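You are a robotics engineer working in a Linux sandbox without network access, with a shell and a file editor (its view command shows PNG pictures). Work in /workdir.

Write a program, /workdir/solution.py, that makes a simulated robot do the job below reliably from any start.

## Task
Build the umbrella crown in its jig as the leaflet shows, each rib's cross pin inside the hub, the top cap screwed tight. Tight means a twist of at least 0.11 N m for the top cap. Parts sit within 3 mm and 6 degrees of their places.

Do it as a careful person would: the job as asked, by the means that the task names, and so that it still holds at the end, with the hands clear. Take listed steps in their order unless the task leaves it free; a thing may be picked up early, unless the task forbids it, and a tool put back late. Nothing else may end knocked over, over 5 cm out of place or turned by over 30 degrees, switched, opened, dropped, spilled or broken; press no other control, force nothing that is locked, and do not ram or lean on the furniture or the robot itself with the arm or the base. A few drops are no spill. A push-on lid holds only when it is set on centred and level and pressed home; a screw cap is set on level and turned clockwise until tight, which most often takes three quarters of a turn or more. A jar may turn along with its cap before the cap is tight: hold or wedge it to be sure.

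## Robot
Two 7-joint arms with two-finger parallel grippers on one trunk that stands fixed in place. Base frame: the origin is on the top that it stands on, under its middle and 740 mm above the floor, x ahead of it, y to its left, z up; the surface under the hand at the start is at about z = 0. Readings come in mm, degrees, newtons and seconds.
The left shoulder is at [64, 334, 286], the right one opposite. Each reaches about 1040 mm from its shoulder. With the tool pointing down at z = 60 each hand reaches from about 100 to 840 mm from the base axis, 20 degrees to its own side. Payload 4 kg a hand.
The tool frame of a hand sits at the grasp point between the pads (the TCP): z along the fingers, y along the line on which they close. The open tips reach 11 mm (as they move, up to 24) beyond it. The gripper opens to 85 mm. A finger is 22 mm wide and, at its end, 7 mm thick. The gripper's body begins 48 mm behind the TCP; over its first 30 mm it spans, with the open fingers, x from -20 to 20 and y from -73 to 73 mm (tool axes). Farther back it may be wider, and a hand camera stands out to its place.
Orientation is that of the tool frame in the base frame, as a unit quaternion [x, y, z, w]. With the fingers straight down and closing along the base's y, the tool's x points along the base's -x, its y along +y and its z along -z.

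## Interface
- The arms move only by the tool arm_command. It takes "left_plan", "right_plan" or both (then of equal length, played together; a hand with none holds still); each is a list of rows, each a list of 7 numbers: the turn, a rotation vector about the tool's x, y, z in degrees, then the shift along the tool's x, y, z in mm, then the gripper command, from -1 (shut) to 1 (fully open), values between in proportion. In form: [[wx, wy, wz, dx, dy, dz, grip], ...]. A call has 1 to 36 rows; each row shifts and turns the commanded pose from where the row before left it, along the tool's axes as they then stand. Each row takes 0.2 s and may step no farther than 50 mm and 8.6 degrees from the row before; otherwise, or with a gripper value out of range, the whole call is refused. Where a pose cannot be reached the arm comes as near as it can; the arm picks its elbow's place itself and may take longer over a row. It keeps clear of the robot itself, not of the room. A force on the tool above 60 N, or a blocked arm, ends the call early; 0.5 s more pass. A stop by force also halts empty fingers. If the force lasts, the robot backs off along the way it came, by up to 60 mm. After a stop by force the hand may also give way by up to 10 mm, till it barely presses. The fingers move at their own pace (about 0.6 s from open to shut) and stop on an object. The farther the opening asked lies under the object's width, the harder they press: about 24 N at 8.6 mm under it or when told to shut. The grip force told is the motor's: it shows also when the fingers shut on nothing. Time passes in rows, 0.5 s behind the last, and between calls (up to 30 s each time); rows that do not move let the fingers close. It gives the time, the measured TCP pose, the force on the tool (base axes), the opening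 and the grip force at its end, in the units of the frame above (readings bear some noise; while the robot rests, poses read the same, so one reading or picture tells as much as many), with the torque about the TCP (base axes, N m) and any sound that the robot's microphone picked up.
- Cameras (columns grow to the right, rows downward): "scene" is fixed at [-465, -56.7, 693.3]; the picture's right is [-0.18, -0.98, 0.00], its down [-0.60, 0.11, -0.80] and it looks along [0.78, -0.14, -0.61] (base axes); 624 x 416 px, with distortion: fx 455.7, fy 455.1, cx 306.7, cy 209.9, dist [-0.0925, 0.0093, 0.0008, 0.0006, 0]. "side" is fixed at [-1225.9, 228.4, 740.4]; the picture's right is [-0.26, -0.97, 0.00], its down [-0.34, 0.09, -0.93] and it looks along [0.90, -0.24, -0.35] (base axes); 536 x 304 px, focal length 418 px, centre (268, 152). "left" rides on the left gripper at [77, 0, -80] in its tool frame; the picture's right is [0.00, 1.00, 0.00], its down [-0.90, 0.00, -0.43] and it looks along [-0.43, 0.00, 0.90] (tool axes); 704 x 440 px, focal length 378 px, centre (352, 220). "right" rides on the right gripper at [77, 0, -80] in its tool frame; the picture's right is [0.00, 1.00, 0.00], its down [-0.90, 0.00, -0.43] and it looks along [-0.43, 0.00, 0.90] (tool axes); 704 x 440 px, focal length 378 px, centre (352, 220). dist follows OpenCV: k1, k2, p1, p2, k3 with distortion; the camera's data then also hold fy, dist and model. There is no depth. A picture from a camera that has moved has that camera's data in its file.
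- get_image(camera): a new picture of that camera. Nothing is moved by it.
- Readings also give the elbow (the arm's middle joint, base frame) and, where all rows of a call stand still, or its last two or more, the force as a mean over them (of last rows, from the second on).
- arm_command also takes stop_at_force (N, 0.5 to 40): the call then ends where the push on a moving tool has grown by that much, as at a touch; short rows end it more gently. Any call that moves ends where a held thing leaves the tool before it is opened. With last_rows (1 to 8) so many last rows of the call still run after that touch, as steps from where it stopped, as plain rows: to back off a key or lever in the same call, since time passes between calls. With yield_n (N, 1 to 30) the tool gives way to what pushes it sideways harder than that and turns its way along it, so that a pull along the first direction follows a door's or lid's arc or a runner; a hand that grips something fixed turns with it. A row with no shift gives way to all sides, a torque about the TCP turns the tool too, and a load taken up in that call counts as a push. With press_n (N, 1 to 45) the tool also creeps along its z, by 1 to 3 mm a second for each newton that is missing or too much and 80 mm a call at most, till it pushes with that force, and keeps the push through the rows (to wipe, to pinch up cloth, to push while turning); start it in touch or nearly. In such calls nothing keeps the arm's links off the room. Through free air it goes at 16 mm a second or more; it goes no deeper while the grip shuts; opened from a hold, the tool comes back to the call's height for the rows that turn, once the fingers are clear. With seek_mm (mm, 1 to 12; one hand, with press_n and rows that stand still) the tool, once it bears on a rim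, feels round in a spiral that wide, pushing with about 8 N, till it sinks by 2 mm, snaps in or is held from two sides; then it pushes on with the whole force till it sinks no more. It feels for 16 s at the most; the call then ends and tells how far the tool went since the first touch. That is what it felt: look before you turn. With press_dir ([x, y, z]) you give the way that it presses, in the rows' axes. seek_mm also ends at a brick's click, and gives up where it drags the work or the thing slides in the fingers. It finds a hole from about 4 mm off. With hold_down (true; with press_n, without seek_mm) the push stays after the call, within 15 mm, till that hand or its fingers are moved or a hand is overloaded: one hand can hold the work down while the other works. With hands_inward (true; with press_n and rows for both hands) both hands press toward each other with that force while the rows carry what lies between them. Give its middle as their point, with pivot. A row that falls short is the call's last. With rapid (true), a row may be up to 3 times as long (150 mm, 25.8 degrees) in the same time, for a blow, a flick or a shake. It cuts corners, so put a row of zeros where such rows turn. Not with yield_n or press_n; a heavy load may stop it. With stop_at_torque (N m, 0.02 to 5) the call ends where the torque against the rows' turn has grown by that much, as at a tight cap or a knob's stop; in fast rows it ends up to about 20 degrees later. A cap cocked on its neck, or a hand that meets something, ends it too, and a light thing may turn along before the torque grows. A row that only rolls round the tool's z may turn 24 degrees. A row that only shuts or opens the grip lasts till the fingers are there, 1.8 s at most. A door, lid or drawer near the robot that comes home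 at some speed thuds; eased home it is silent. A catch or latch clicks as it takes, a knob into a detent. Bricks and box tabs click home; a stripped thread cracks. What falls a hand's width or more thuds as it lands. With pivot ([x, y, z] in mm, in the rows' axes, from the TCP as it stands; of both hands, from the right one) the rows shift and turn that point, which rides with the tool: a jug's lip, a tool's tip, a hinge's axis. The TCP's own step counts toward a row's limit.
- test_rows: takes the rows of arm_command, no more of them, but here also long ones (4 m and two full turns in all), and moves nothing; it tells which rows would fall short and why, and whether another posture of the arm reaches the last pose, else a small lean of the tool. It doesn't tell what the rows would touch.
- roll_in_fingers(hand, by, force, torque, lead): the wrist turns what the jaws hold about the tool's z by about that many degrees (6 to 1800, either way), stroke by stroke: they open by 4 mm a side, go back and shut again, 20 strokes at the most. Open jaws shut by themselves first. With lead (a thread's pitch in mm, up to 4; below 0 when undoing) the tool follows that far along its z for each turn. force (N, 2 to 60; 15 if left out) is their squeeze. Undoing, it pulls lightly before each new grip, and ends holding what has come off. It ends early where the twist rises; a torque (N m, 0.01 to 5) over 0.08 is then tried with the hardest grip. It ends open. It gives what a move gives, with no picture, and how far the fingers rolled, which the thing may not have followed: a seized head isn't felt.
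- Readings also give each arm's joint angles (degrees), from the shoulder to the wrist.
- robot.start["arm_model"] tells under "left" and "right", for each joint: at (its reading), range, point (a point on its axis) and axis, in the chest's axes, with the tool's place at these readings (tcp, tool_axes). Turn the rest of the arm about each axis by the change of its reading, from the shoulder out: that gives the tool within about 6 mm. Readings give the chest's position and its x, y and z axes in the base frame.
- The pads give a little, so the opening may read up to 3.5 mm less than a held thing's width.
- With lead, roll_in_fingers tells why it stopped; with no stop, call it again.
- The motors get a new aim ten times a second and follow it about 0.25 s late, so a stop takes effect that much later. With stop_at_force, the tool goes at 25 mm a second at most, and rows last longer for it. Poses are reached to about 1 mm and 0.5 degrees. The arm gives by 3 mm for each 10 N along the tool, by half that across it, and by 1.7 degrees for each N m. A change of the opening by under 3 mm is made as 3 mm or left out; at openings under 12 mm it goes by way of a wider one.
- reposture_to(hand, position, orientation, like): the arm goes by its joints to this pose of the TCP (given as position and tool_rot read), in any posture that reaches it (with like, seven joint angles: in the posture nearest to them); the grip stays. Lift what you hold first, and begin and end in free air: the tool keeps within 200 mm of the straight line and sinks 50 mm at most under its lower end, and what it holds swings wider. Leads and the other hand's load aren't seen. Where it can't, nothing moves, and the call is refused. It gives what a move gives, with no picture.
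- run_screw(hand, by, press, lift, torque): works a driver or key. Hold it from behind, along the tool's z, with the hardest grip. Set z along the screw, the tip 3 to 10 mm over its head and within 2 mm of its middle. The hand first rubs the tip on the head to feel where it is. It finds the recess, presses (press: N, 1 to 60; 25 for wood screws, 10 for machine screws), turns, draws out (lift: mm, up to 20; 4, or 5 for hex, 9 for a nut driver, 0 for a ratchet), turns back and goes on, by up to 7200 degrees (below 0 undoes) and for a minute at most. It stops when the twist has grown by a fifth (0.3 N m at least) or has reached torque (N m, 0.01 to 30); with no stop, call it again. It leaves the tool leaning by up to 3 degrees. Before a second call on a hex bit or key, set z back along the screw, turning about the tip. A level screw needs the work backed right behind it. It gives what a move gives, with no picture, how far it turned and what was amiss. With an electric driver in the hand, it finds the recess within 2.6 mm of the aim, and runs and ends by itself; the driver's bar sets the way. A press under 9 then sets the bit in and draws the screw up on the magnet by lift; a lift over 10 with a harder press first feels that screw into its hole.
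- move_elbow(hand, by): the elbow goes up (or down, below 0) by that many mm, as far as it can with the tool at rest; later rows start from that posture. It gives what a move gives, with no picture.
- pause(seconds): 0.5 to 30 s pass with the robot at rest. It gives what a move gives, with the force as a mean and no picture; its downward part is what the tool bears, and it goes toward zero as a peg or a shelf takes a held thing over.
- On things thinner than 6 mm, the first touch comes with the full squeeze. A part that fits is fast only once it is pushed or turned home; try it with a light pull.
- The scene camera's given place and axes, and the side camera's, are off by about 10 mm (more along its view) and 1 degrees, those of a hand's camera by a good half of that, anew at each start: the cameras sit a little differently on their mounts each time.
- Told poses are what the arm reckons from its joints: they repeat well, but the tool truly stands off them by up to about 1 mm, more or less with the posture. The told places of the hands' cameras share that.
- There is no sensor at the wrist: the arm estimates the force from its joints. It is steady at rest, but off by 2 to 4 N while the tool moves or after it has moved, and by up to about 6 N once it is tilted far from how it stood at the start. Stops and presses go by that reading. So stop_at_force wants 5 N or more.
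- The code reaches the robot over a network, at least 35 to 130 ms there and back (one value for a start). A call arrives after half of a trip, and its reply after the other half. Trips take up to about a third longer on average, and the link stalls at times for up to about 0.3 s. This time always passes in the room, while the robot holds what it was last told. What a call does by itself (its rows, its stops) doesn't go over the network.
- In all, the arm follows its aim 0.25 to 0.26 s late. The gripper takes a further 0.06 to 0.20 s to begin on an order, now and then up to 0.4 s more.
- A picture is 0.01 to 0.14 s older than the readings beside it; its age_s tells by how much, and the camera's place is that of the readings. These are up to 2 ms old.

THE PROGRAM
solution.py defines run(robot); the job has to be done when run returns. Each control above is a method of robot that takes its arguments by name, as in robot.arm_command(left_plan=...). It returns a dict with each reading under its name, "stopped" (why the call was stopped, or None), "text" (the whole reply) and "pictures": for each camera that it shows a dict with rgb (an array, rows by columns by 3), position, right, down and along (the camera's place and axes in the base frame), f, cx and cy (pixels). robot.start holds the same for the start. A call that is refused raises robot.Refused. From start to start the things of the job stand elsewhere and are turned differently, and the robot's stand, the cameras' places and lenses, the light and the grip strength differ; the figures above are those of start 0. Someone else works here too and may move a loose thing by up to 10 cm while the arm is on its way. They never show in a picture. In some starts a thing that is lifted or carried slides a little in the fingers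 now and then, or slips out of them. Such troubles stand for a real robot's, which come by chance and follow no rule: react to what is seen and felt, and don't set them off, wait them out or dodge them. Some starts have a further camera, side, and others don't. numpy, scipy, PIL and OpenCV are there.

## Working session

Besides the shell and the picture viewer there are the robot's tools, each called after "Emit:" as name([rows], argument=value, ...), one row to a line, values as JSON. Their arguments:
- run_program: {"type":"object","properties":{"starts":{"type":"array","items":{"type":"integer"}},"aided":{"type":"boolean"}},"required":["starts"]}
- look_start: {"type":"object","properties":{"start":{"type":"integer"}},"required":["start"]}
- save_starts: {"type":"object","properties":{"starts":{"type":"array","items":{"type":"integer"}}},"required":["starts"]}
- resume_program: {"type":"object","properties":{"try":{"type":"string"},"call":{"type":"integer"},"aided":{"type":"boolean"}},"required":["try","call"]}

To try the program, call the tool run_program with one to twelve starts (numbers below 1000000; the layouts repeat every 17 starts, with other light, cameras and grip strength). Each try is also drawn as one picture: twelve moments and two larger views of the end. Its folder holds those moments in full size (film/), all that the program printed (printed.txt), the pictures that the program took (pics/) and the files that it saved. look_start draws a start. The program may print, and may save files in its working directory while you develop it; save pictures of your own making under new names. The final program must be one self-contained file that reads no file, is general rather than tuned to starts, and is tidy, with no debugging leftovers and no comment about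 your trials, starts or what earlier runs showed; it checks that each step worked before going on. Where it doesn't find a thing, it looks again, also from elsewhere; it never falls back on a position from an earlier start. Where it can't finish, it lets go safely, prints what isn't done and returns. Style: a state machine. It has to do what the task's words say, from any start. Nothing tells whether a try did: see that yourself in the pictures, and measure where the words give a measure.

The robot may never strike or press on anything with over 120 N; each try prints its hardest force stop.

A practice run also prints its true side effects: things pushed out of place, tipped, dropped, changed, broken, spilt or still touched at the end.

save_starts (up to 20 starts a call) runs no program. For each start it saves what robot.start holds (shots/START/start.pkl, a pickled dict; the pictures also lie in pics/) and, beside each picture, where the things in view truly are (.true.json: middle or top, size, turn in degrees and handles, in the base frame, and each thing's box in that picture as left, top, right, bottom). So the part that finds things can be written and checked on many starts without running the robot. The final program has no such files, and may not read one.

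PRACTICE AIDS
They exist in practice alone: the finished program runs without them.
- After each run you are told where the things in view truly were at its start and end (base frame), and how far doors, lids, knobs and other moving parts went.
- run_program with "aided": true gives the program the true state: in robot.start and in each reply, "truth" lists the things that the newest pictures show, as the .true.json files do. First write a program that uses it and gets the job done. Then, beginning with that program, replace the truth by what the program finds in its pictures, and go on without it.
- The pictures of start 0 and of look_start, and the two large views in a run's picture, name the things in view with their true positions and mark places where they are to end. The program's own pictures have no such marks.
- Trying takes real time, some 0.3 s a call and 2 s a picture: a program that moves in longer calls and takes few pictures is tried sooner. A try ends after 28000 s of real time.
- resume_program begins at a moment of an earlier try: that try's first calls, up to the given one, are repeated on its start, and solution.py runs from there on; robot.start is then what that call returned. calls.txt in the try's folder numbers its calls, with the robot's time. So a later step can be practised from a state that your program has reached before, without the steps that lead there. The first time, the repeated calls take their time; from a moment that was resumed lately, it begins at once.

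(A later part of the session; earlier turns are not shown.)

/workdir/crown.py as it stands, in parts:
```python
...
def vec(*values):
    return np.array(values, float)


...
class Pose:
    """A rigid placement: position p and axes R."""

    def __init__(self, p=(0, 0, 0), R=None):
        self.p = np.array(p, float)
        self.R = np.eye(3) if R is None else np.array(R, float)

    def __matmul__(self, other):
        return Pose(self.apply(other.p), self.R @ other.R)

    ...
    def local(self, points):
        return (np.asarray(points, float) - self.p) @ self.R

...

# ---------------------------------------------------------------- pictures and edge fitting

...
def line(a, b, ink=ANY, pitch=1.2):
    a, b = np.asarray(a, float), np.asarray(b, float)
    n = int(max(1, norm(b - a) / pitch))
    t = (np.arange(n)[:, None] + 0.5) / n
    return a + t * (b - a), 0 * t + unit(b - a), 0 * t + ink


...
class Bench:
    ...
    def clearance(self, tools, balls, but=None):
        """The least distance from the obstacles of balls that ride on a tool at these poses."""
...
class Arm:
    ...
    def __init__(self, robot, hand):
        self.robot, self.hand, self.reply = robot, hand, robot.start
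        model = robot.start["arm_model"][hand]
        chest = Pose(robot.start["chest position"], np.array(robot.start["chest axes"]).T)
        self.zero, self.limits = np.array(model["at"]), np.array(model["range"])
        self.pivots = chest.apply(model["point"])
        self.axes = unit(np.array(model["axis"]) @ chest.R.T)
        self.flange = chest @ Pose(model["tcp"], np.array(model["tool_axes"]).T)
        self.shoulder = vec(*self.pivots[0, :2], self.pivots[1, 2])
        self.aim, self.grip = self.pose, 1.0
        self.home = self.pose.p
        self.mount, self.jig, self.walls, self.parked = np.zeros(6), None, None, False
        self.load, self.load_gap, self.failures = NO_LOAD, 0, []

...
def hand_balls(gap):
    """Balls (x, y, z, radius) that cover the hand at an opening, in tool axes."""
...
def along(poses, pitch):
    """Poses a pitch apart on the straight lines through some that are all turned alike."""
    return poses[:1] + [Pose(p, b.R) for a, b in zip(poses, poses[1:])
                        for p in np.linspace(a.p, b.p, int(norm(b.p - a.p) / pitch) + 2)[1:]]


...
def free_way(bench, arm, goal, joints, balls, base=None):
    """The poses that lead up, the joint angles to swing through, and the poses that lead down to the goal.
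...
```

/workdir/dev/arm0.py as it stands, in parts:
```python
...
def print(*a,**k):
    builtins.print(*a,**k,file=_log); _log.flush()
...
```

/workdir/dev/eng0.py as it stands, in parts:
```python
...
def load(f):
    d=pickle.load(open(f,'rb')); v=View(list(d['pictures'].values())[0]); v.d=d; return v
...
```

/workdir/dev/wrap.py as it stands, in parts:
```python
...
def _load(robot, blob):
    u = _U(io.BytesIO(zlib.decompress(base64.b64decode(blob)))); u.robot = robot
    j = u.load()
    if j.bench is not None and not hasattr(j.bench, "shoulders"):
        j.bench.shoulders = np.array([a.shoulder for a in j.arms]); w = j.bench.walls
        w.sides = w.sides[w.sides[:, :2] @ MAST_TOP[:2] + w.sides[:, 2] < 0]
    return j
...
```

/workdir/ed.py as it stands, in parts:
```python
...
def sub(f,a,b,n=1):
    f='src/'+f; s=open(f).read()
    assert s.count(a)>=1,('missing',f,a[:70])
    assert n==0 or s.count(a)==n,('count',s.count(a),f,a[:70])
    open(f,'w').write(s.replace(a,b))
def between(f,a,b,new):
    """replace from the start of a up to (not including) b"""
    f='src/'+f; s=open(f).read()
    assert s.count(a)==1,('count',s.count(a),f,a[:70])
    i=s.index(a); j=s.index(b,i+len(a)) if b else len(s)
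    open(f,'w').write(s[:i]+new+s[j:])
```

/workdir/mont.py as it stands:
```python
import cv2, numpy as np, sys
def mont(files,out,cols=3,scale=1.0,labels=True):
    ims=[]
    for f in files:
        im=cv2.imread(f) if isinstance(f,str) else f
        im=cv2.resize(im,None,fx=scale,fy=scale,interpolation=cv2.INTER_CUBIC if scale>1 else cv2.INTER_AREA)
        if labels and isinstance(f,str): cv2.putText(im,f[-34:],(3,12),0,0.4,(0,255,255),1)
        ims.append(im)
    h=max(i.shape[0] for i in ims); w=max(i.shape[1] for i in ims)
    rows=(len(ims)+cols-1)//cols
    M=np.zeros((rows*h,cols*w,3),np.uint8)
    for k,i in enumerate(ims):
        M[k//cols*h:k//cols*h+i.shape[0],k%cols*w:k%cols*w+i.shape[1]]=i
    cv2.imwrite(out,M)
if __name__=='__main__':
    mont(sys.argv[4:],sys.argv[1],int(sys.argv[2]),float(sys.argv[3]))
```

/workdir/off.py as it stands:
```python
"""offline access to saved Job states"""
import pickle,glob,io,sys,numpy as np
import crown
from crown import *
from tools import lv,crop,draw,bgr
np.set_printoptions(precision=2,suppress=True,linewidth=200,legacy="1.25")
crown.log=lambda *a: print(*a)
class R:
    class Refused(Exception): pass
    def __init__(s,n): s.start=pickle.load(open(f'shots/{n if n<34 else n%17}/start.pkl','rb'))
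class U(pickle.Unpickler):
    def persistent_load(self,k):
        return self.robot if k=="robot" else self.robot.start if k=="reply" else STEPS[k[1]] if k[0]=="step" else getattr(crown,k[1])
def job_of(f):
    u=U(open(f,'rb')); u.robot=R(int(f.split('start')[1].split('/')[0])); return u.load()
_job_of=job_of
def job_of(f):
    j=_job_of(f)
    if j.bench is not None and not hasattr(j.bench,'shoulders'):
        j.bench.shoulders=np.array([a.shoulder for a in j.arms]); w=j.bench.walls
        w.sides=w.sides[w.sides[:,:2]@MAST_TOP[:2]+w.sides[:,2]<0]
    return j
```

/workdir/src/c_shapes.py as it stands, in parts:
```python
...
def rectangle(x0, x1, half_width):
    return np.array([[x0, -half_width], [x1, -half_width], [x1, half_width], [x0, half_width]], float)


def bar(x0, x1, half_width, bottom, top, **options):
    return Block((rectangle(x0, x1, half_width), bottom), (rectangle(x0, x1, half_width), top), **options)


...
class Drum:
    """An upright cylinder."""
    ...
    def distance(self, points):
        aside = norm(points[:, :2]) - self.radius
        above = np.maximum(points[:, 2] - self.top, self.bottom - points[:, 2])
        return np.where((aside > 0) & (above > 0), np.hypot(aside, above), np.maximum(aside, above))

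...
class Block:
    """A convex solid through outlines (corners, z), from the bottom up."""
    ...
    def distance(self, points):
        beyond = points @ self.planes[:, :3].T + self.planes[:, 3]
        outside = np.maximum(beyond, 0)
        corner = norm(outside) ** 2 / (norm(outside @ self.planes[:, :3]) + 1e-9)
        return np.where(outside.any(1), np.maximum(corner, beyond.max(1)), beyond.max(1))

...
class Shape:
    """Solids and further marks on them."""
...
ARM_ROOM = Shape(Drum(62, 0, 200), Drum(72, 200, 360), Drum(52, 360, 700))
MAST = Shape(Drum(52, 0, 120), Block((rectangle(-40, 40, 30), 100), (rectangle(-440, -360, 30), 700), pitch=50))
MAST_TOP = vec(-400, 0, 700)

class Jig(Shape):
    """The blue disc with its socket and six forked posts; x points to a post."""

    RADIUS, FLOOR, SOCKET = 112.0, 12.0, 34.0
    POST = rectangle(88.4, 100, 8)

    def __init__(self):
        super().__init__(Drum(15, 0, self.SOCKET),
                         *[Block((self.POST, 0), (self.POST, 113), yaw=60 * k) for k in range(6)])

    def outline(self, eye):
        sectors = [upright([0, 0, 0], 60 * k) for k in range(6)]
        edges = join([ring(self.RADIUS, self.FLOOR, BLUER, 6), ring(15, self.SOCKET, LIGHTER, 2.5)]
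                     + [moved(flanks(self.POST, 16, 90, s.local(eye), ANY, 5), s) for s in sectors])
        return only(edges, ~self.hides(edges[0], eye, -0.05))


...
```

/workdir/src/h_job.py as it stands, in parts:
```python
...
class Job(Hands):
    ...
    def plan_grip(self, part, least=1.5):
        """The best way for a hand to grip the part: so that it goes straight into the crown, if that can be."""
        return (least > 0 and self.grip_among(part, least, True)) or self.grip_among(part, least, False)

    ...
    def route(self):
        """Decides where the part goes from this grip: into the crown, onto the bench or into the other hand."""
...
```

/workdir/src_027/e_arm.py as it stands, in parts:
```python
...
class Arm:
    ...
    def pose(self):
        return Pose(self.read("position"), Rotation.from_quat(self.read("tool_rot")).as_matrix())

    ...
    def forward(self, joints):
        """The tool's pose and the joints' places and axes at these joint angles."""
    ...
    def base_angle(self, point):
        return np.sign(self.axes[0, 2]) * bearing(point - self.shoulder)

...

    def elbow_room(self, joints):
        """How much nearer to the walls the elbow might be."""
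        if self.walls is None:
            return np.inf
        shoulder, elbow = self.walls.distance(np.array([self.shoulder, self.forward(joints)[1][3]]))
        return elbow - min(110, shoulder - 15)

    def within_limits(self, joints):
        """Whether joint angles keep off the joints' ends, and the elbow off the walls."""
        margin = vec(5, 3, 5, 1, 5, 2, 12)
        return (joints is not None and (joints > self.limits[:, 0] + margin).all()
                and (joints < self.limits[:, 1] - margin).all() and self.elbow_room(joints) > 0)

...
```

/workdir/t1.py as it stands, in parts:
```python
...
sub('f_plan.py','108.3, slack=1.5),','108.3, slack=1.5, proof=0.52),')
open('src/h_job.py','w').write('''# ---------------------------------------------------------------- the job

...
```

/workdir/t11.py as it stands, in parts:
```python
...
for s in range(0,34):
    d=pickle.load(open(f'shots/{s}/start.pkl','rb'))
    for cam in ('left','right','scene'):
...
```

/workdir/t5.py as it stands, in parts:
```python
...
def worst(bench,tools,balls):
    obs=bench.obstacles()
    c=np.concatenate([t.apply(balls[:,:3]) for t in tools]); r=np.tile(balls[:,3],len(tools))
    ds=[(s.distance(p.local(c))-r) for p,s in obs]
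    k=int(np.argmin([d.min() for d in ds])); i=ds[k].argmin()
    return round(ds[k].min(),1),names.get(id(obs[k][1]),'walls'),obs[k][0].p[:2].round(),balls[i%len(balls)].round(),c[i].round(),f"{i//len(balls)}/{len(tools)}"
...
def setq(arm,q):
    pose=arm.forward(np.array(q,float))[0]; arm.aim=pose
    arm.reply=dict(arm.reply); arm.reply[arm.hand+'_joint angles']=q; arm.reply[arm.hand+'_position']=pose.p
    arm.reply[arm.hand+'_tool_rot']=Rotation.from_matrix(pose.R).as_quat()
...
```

View /workdir/v/a.png

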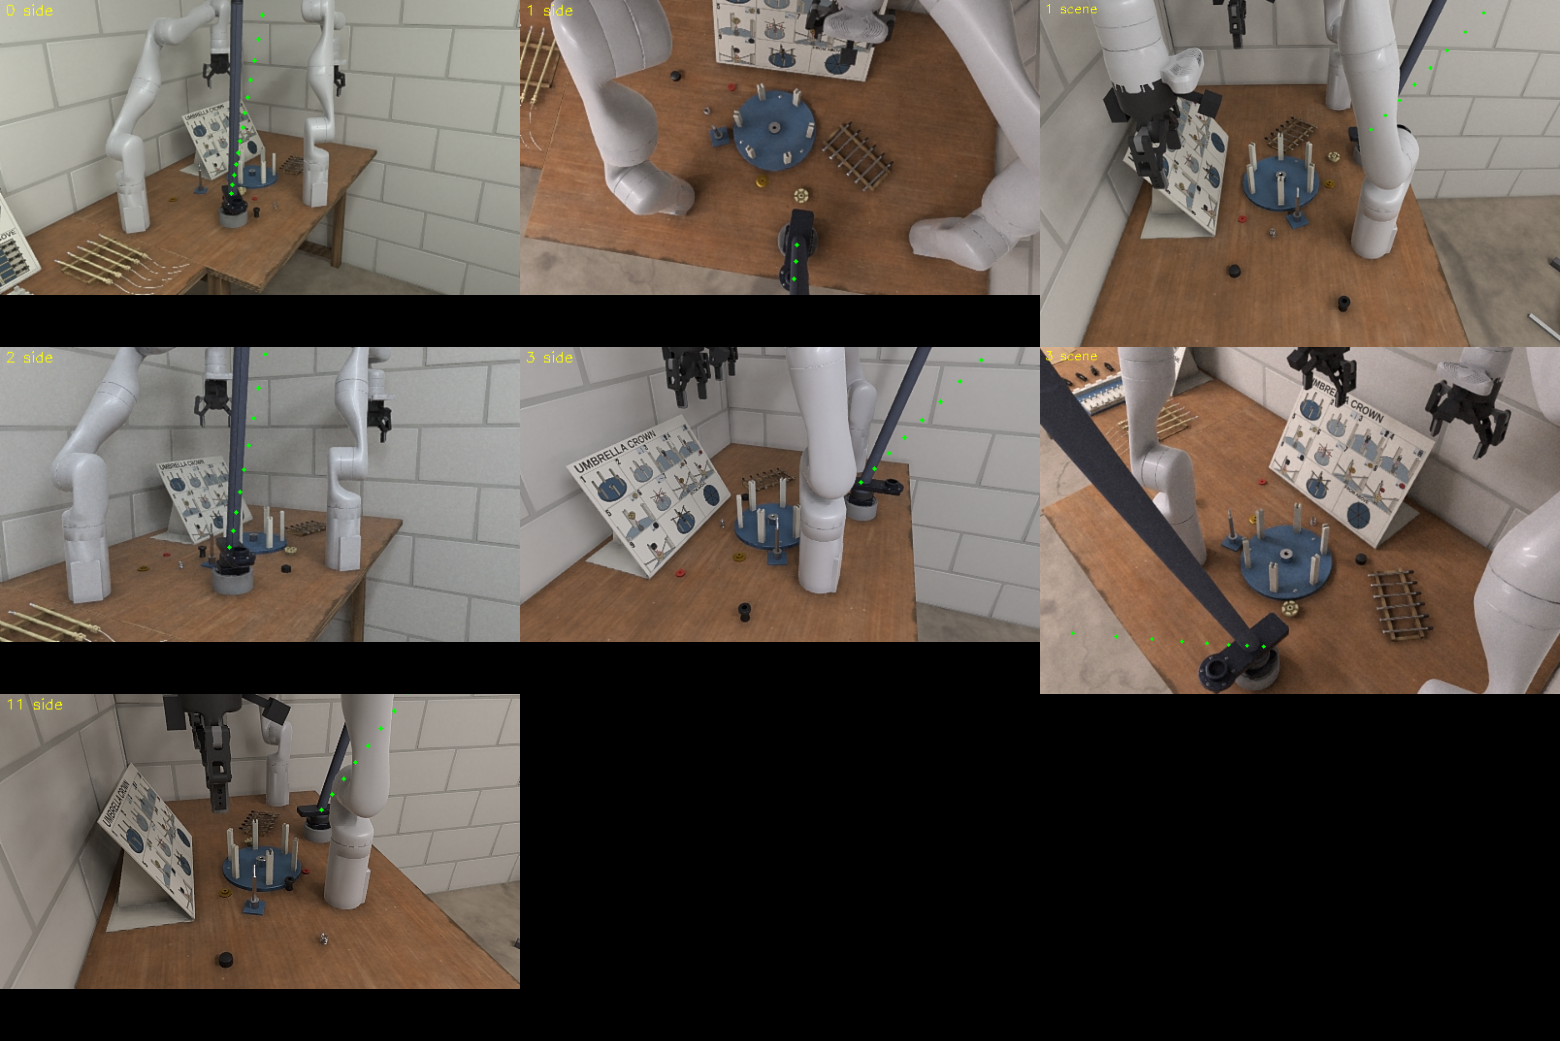

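```bash
cd /workdir && cat > t12.py <<'EOF'
from off import *
from mont import mont
cams=[]
for s in range(34):
    d=pickle.load(open(f'shots/{s}/start.pkl','rb'))
    for cam in ('side','scene'):
        if cam not in d['pictures']: continue
        p=d['pictures'][cam]
        if p['position'][1]>700: cams.append((s,cam,p,Pose(p['position'],np.stack([p[k] for k in ('right','down','along')],1)),d['chest position']))
def pr(p,C,X):
    q=C.local(X); x=q[...,:2]/q[...,2:]; r2=(x**2).sum(-1,keepdims=True); k1,k2=p.get('dist',[0,0])[:2]
    return np.array([p['cx'],p['cy']])+p['f']*x*(1+k1*r2+k2*r2*r2)
xs=np.arange(-520,200,3.); zs=np.arange(1300,-1,-3.)
G=np.stack([*np.broadcast_arrays(xs[None],0*xs[None],zs[:,None])],-1)
stack=[]
for s,cam,p,C,ch in cams:
    u=pr(p,C,G).astype(np.float32); g=p['rgb'].astype(np.float32)
    im=cv2.remap(g,u,None,cv2.INTER_LINEAR,borderValue=(np.nan,)*3); stack.append(im)
m=np.nanmedian(np.array(stack),0); m=np.nan_to_num(m).astype(np.uint8)[:,:,::-1]
m=cv2.resize(m,None,fx=2,fy=2)
for z in range(0,1300,100): cv2.putText(m,str(z),(0,int((1300-z)/1.5)),0,.4,(0,0,255)); cv2.line(m,(30,int((1300-z)/1.5)),(480,int((1300-z)/1.5)),(0,0,200),1)
for x in range(-500,200,100): cv2.line(m,(int((x+520)/1.5),0),(int((x+520)/1.5),870),(0,0,200),1); cv2.putText(m,str(x),(int((x+520)/1.5),12),0,.4,(0,0,255))
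cv2.imwrite('v/a.png',m); print(len(cams),np.ptp([c[4] for c in cams],axis=0))
EOF
python3 t12.py 2>/dev/null
```

```text
40 [0.3 0.3 0.3]
```

View /workdir/v/a.png

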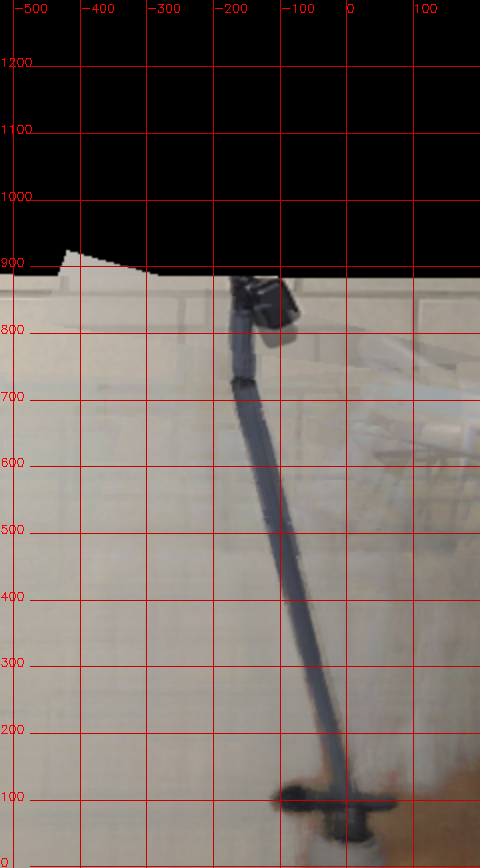

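```bash
cd /workdir && cat > e1.py <<'EOF'
from ed import *
between('c_shapes.py','MAST = Shape(','\n\n\nclass Jig','''MAST = Shape(Drum(48, 0, 80), bar(-112, 76, 24, 80, 116, pitch=50), bar(-182, -65, 35, 725, 900, pitch=50),
             Block((rectangle(-25, 25, 25), 100), (rectangle(-182, -132, 25), 725), pitch=50))
OPEN_ROOM = vec(-400, 0, 700)''')
sub('h_job.py','MAST_TOP','OPEN_ROOM')
between('e_arm.py','    def elbow_room(','    def within_limits(','''    def elbow_room(self, joints):
        """How much nearer the elbow might be to the walls, and the arm to the robot's mast."""
        if self.walls is None:
            return np.inf
        places = self.forward(joints)[1]
        shoulder, elbow = self.walls.distance(np.array([self.shoulder, places[3]]))
        links = np.vstack([np.linspace(self.shoulder, places[3], 8), np.linspace(places[3], places[5], 8)])
        return min(elbow - min(110, shoulder - 15), MAST.distance(links).min() - 55)

''')
sub('e_arm.py','keep off the joints\' ends, and the elbow off the walls.','keep off the joints\' ends, and the arm off the walls and the mast.')
EOF
python3 e1.py; sed -i 's/MAST_TOP/OPEN_ROOM/g' off.py dev/wrap.py; python3 build.py dev/wrap.py; cat > t10.py <<'EOF'
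from t5 import *
import time
j=job_of('runs/027_start351/s0343_descend.pkl')
print(j.bench.fixtures[1][1] is MAST)
for k in range(2):
    t=time.time(); p=j.plan_grip(j.sighting.pose,-3); print(time.time()-t, j.bench.clearance(along(p.way,12),hand_balls(p.opening),j.sighting.pose.p)); p.arm.failures.append(p.way[-1])
def ways(j,goal,joints):
    arm=j.arm; balls=np.vstack([hand_balls(round(arm.gap)),arm.load])
    for base in [None,*(arm.base_angle(j.bench.jig.p)+vec(0,-25,25,-50,50))]:
        w=free_way(j.bench,arm,goal,joints,balls,base); print(base,w and ([q.round() for q in w[1]],w[2][0].p))
j=job_of('runs/029_start351/s0321_route.pkl'); j.route(); setq(j.arm,[146,34,-4,119,18,74,8]); ways(j,j.plan.way[0],j.plan.joints)
a,b=vec(32,-10,-11,105,-2,84,33),vec(146,13,-4,101,17,111,20)
print([round(j.arm.elbow_room(q)) for q in np.linspace(a,b,15)], worst(j.bench,[j.arm.forward(q)[0] for q in np.linspace(a,b,40)],hand_balls(22)))
a,b=vec(145,11,-5,99,18,115,21),vec(55,28,0,78,-27,113,-36)
print([round(j.arm.elbow_room(q)) for q in np.linspace(a,b,15)])
EOF
python3 t10.py
```

```text
True
PLAN False ('left', array([ 99.36, 200.27,  25.2 ]), 11, 48, 27.6, 50, array([148.,  34.,   0., 119.,  16.,  74.,  10.]))
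5.69586968421936 1.2082051272957282
PLAN False ('left', array([ 99.36, 200.27,  25.2 ]), -169, 48, 27.6, 53, array([ 170.,   36.,   30.,  120.,    6.,   71., -153.]))
5.477490663528442 1.2082051272957282
PLAN True ('left', array([330.05, 395.35,  25.  ]), -45, 0, 37.6, 1, array([ -14.,   15.,    0.,  132.,   -0.,   33., -121.]))
SPOT (array([327.82, 408.3 ,  25.  ]), 48, array([-53.,  39.,   0., 119., -37.,  65., -17.]), 3)
None None
45.731198180751115 None
20.731198180751115 None
70.73119818075111 None
-4.2688018192488855 None
95.73119818075111 None
[172, 186, 201, 182, 156, 129, 101, 73, 30, -15, -51, -34, 8, 55, 99] (-53.4, 'MAST', array([0., 0.]), array([   0.,    0., -305.,   60.]), array([-107.,   32.,  600.]), '28/40')
[96, 56, 14, -28, -63, -55, -16, 29, 74, 109, 135, 163, 187, 209, 231]
```

```bash
cd /workdir && ls && wc -l src/*.py
```

```text
an1.py
build.py
cam.py
crown.py
dev
e1.py
ed.py
fitjig.py
lay.py
lg.sh
loc.py
meas.py
mkres.py
mont.py
mv.py
names.py
off.py
ortho.py
pics
runs
shots
solution.py
src
src_026
src_027
src_old3
start0
t1.py
t10.py
t11.py
t12.py
t2.py
t3.py
t4.py
t5.py
t6.py
t7.py
t8.py
t9.py
tools.py
tr.sh
v
   118 src/a_head.py
   244 src/b_view.py
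   270 src/c_shapes.py
   498 src/d_find.py
   216 src/e_arm.py
   239 src/f_plan.py
   109 src/g_move.py
   540 src/h_job.py
  2234 total
```

```bash
cd /workdir && cat src/a_head.py src/e_arm.py
```

```text
"""Builds the umbrella crown in its jig with either hand, guided by the hand cameras.

Order of the leaflet: shaft, runner, spring, hub, six ribs, lock plate, washer, top cap.
Lengths are in mm, angles in degrees, poses in the base frame unless said otherwise.
"""
from collections import namedtuple
from contextlib import suppress
from copy import copy
from functools import cached_property, lru_cache
from itertools import product

import cv2
import numpy as np
from scipy.ndimage import gaussian_filter1d, map_coordinates, maximum_filter, median_filter, uniform_filter
from scipy.spatial import ConvexHull
from scipy.spatial.transform import Rotation

# ---------------------------------------------------------------- geometry

UP = np.array([0.0, 0.0, 1.0])
FLAT = np.array([1.0, 1.0, 0.0])


def vec(*values):
    return np.array(values, float)


def norm(v):
    return np.linalg.norm(v, axis=-1)


def unit(v):
    return v / (norm(v)[..., None] + 1e-12)


def turn(vector):
    """Matrix of a rotation vector."""
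    return cv2.Rodrigues(np.radians(np.asarray(vector, float)))[0]


def turn_z(angle):
    return turn([0, 0, angle])


def turn_of(matrix):
    """Rotation vector of a matrix."""
    return np.degrees(Rotation.from_matrix(matrix).as_rotvec())


def bearing(v):
    return float(np.degrees(np.arctan2(v[1], v[0])))


def angle_between(a, b):
    return float(np.degrees(np.arccos(np.clip(unit(a) @ unit(b), -1, 1))))


def angle_about(axis, a, b):
    """The turn about a unit axis that brings a nearest to b."""
    return float(np.degrees(np.arctan2(axis @ np.cross(a, b), a @ b - (a @ axis) * (b @ axis))))


def wrap(angle, period=360):
    return (angle + period / 2) % period - period / 2


def heading(angle):
    return vec(np.cos(np.radians(angle)), np.sin(np.radians(angle)), 0)


class Pose:
    """A rigid placement: position p and axes R."""

    def __init__(self, p=(0, 0, 0), R=None):
        self.p = np.array(p, float)
        self.R = np.eye(3) if R is None else np.array(R, float)

    def __matmul__(self, other):
        return Pose(self.apply(other.p), self.R @ other.R)

    def apply(self, points):
        return np.asarray(points, float) @ self.R.T + self.p

    def local(self, points):
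        return (np.asarray(points, float) - self.p) @ self.R

    def inverse(self):
        return Pose(-self.R.T @ self.p, self.R.T)

    def shifted(self, shift):
        return Pose(self.p + shift, self.R)

    def at_height(self, z):
        return Pose([self.p[0], self.p[1], z], self.R)

    @property
    def yaw(self):
        return bearing(self.R[:, 0])

    @property
    def tilt(self):
        """How far the z axis is from plumb, whether it points up or down."""
        return 90 - abs(90 - angle_between(self.R[:, 2], UP))

    def spun(self, point, vector):
        """Turned about a point by a rotation vector."""
        return Pose(point, turn(vector)) @ self.shifted(-np.asarray(point))


def upright(p, yaw=0.0):
    return Pose(p, turn_z(yaw))


def tool_down(yaw, lean=0.0):
    """Axes of a tool that points down, its camera looking toward yaw, leaning that way."""
    return turn_z(yaw) @ turn([0, -lean, 0]) @ np.diag([-1.0, 1.0, -1.0])


# ---------------------------------------------------------------- one arm


class Trouble(Exception):
    """A step did not go as it should."""


class NoWay(Trouble):
    """The arm cannot go the way that was asked for."""


NO_LOAD = np.zeros((0, 4))


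def floats(values):
    return [float(v) for v in values]


class Arm:
    """Commands, readings and kinematics of one arm."""

    UPPER_ARM, FOREARM, WRIST = 421.0, 314.0, 309.0

    def __init__(self, robot, hand):
        self.robot, self.hand, self.reply = robot, hand, robot.start
        model = robot.start["arm_model"][hand]
        chest = Pose(robot.start["chest position"], np.array(robot.start["chest axes"]).T)
        self.zero, self.limits = np.array(model["at"]), np.array(model["range"])
        self.pivots = chest.apply(model["point"])
        self.axes = unit(np.array(model["axis"]) @ chest.R.T)
        self.flange = chest @ Pose(model["tcp"], np.array(model["tool_axes"]).T)
        self.shoulder = vec(*self.pivots[0, :2], self.pivots[1, 2])
        self.aim, self.grip = self.pose, 1.0
        self.home = self.pose.p
        self.mount, self.jig, self.walls, self.parked = np.zeros(6), None, None, False
        self.load, self.load_gap, self.failures = NO_LOAD, 0, []

    def read(self, name):
        return np.array(self.reply[f"{self.hand}_{name}"], float)

    @property
    def pose(self):
        return Pose(self.read("position"), Rotation.from_quat(self.read("tool_rot")).as_matrix())

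    @property
    def joints(self):
        return self.read("joint angles")

    @property
    def gap(self):
        return float(self.read("finger_gap"))

    def has_lost_load(self):
        return self.gap < 0.55 * self.load_gap - 0.1

    def forward(self, joints):
        """The tool's pose and the joints' places and axes at these joint angles."""
        link, places, axes = Pose(), [], []
        for pivot, axis, angle in zip(self.pivots, self.axes, joints - self.zero):
            places.append(link.apply(pivot))
            axes.append(link.R @ axis)
            R = turn(axis * angle)
            link = link @ Pose(pivot - R @ pivot, R)
        return link @ self.flange, np.array(places), np.array(axes)

    def base_angle(self, point):
        return np.sign(self.axes[0, 2]) * bearing(point - self.shoulder)

    def spans(self, pose, margin=10):
        """Whether the wrist's distance from the shoulder allows this pose."""
        return 243 + margin < norm(pose.p - self.WRIST * pose.R[:, 2] - self.shoulder) < 733 - margin

    def raised(self, pose, z):
        """The pose at another height, drawn in or out as far as the wrist's reach demands."""
        pose = pose.at_height(z)
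        wrist = pose.p - self.WRIST * pose.R[:, 2] - self.shoulder
        near, far = np.sqrt(np.maximum(vec(256, 720) ** 2 - wrist[2] ** 2, 0))
        out = wrist * FLAT
        return pose.shifted(unit(out) * np.clip(norm(out), near, far) - out)

    def guess(self, pose, swing):
        """Rough joint angles for a pose, with the third joint at swing."""
        wrist = pose.p - self.WRIST * pose.R[:, 2]
        far, upper, fore = norm(wrist - self.shoulder), self.UPPER_ARM, self.FOREARM
        bend = np.arccos(np.clip((far ** 2 - upper ** 2 - fore ** 2) / (2 * upper * fore), -1, 1))
        lift = np.degrees(np.arctan2(fore * np.sin(bend), upper + fore * np.cos(bend)))
        q = vec(self.base_angle(wrist) + 0.7 * swing, angle_between(wrist - self.shoulder, UP) - lift,
                swing, np.degrees(bend), 0, 0, 0)
        axes = self.forward(q)[2]
        q[4] = wrap(angle_about(axes[4], axes[5], np.cross(axes[4], pose.R[:, 2])), 180)
        for joint, axis in ((5, 2), (6, 0)):
            tool, _, axes = self.forward(q)
            q[joint] = angle_about(axes[joint], tool.R[:, axis], pose.R[:, axis])
        return q

    def inverse(self, pose, seed):
        """Joint angles for a pose near the seed, with the same third joint; or None."""
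        q = seed.copy()
        for _ in range(25):
            tool, places, axes = self.forward(q)
            error = np.r_[pose.p - tool.p, 300 * np.radians(turn_of(pose.R @ tool.R.T))]
            if np.abs(error).max() < 0.2:
                return wrap(q)
            slope = np.vstack([np.cross(axes, tool.p - places).T, 300 * axes.T])
            slope[:, 2] = 0
            step = np.degrees(slope.T @ np.linalg.solve(slope @ slope.T + 25 * np.eye(6), error))
            q += step * min(1, 25 / np.abs(step).max())
        return None

    def elbow_room(self, joints):
        """How much nearer the elbow might be to the walls, and the arm to the robot's mast."""
        if self.walls is None:
            return np.inf
        places = self.forward(joints)[1]
        shoulder, elbow = self.walls.distance(np.array([self.shoulder, places[3]]))
        links = np.vstack([np.linspace(self.shoulder, places[3], 8), np.linspace(places[3], places[5], 8)])
        return min(elbow - min(110, shoulder - 15), MAST.distance(links).min() - 55)

    def within_limits(self, joints):
        """Whether joint angles keep off the joints' ends, and the arm off the walls and the mast."""
        margin = vec(5, 3, 5, 1, 5, 2, 12)
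        return (joints is not None and (joints > self.limits[:, 0] + margin).all()
                and (joints < self.limits[:, 1] - margin).all() and self.elbow_room(joints) > 0)

    def posture(self, poses):
        """Joint angles for the first pose from which all the poses are in reach, or None."""
        if not all(self.spans(pose) for pose in poses):
            return None
        for swing in (0, 15, -15, 30, -30, 42, -42):
            joints = [self.inverse(poses[0], self.guess(poses[0], swing))]
            for pose in poses[1:]:
                if self.within_limits(joints[-1]):
                    joints.append(self.inverse(pose, joints[-1]))
            if self.within_limits(joints[-1]):
                return joints[0]
        return None

    def note(self, reply, aim):
        """Keeps a reply and the commanded pose; returns why the call stopped early, or None."""
        self.reply, why = reply, reply["stopped"]
        if why and "row's line" in why:
            way = unit(aim.p - self.aim.p)
            aim = aim.shifted(way * ((self.pose.p - aim.p) @ way))
        elif why:
            aim = self.pose
        self.aim = aim
        return why

    def shortfall(self):
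        """Notices where the robot has silently kept the hand from its aim."""
        if norm(self.pose.p - self.aim.p) < 5.5 and norm(turn_of(self.pose.R.T @ self.aim.R)) < 4:
            return None
        self.aim = self.pose
        return "it fell short of its aim"

    def rows(self, poses, step):
        """Rows that lead in straight lines through the poses."""
        rows, last = [], self.aim
        for pose in poses:
            spin, shift = turn_of(last.R.T @ pose.R), pose.p - last.p
            n = int(max(1, np.ceil(norm(shift) / step), np.ceil(norm(spin) / 8)))
            rows += [floats([*spin / n, *(last.R @ turn(spin * i / n)).T @ shift / n, self.grip])
                     for i in range(n)]
            last = pose
        return rows

    def move(self, *poses, step=35, rest=0, **options):
        """Goes straight through the poses; returns why it stopped early, or None."""
        rows = self.rows(poses, step) + [[0, 0, 0, 0, 0, 0, self.grip]] * rest
        for i in range(0, len(rows), 36):
            reply = self.robot.arm_command(**{f"{self.hand}_plan": rows[i:i + 36]}, **options)
            if reply["stopped"]:
                break
        why = self.note(reply, poses[-1] if poses else self.aim)
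        return why if why or "press_n" in options else self.shortfall()

    def press(self, force, *poses, **options):
        """Presses straight down while it goes through the poses."""
        why = self.move(*poses, rest=2, press_n=force, press_dir=floats(-UP @ self.aim.R), **options)
        self.aim = self.pose if why else self.pose.shifted(-0.35 * force * UP)
        return why

    def screw(self, angle, torque):
        """Turns what lies between the fingers; returns how far, and whether the twist rose to the torque."""
        reply = self.robot.roll_in_fingers(hand=self.hand, by=angle, force=15, torque=torque, lead=1.0)
        why = self.note(reply, self.aim)
        self.aim = self.pose
        self.ask_gap(self.gap)
        if why and "twist" not in why:
            raise Trouble(f"turning stopped: {why}")
        return reply.get("fingers rolled", 0.0), bool(why)

    def ask_gap(self, gap):
        """Sets the opening that the next rows ask for."""
        self.grip = float(np.clip(gap / 42.5 - 1, -1, 1))

    def set_gap(self, gap):
        self.ask_gap(gap)
        return self.move(rest=2)

    def swing_to(self, pose, joints):
        """Goes by the joints to a pose; returns why it did not arrive, or None."""
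        try:
            reply = self.robot.reposture_to(
                hand=self.hand, position=floats(pose.p), like=floats(joints),
                orientation=floats(Rotation.from_matrix(pose.R).as_quat()))
        except self.robot.Refused as refusal:
            raise NoWay(str(refusal)) from refusal
        self.parked = False
        return self.note(reply, pose) or self.shortfall()

    def look(self):
        picture = self.robot.get_image(camera=self.hand)["pictures"][self.hand]
        return View(picture, self.hand, self.pose.p, self.gap, self.mount)
```

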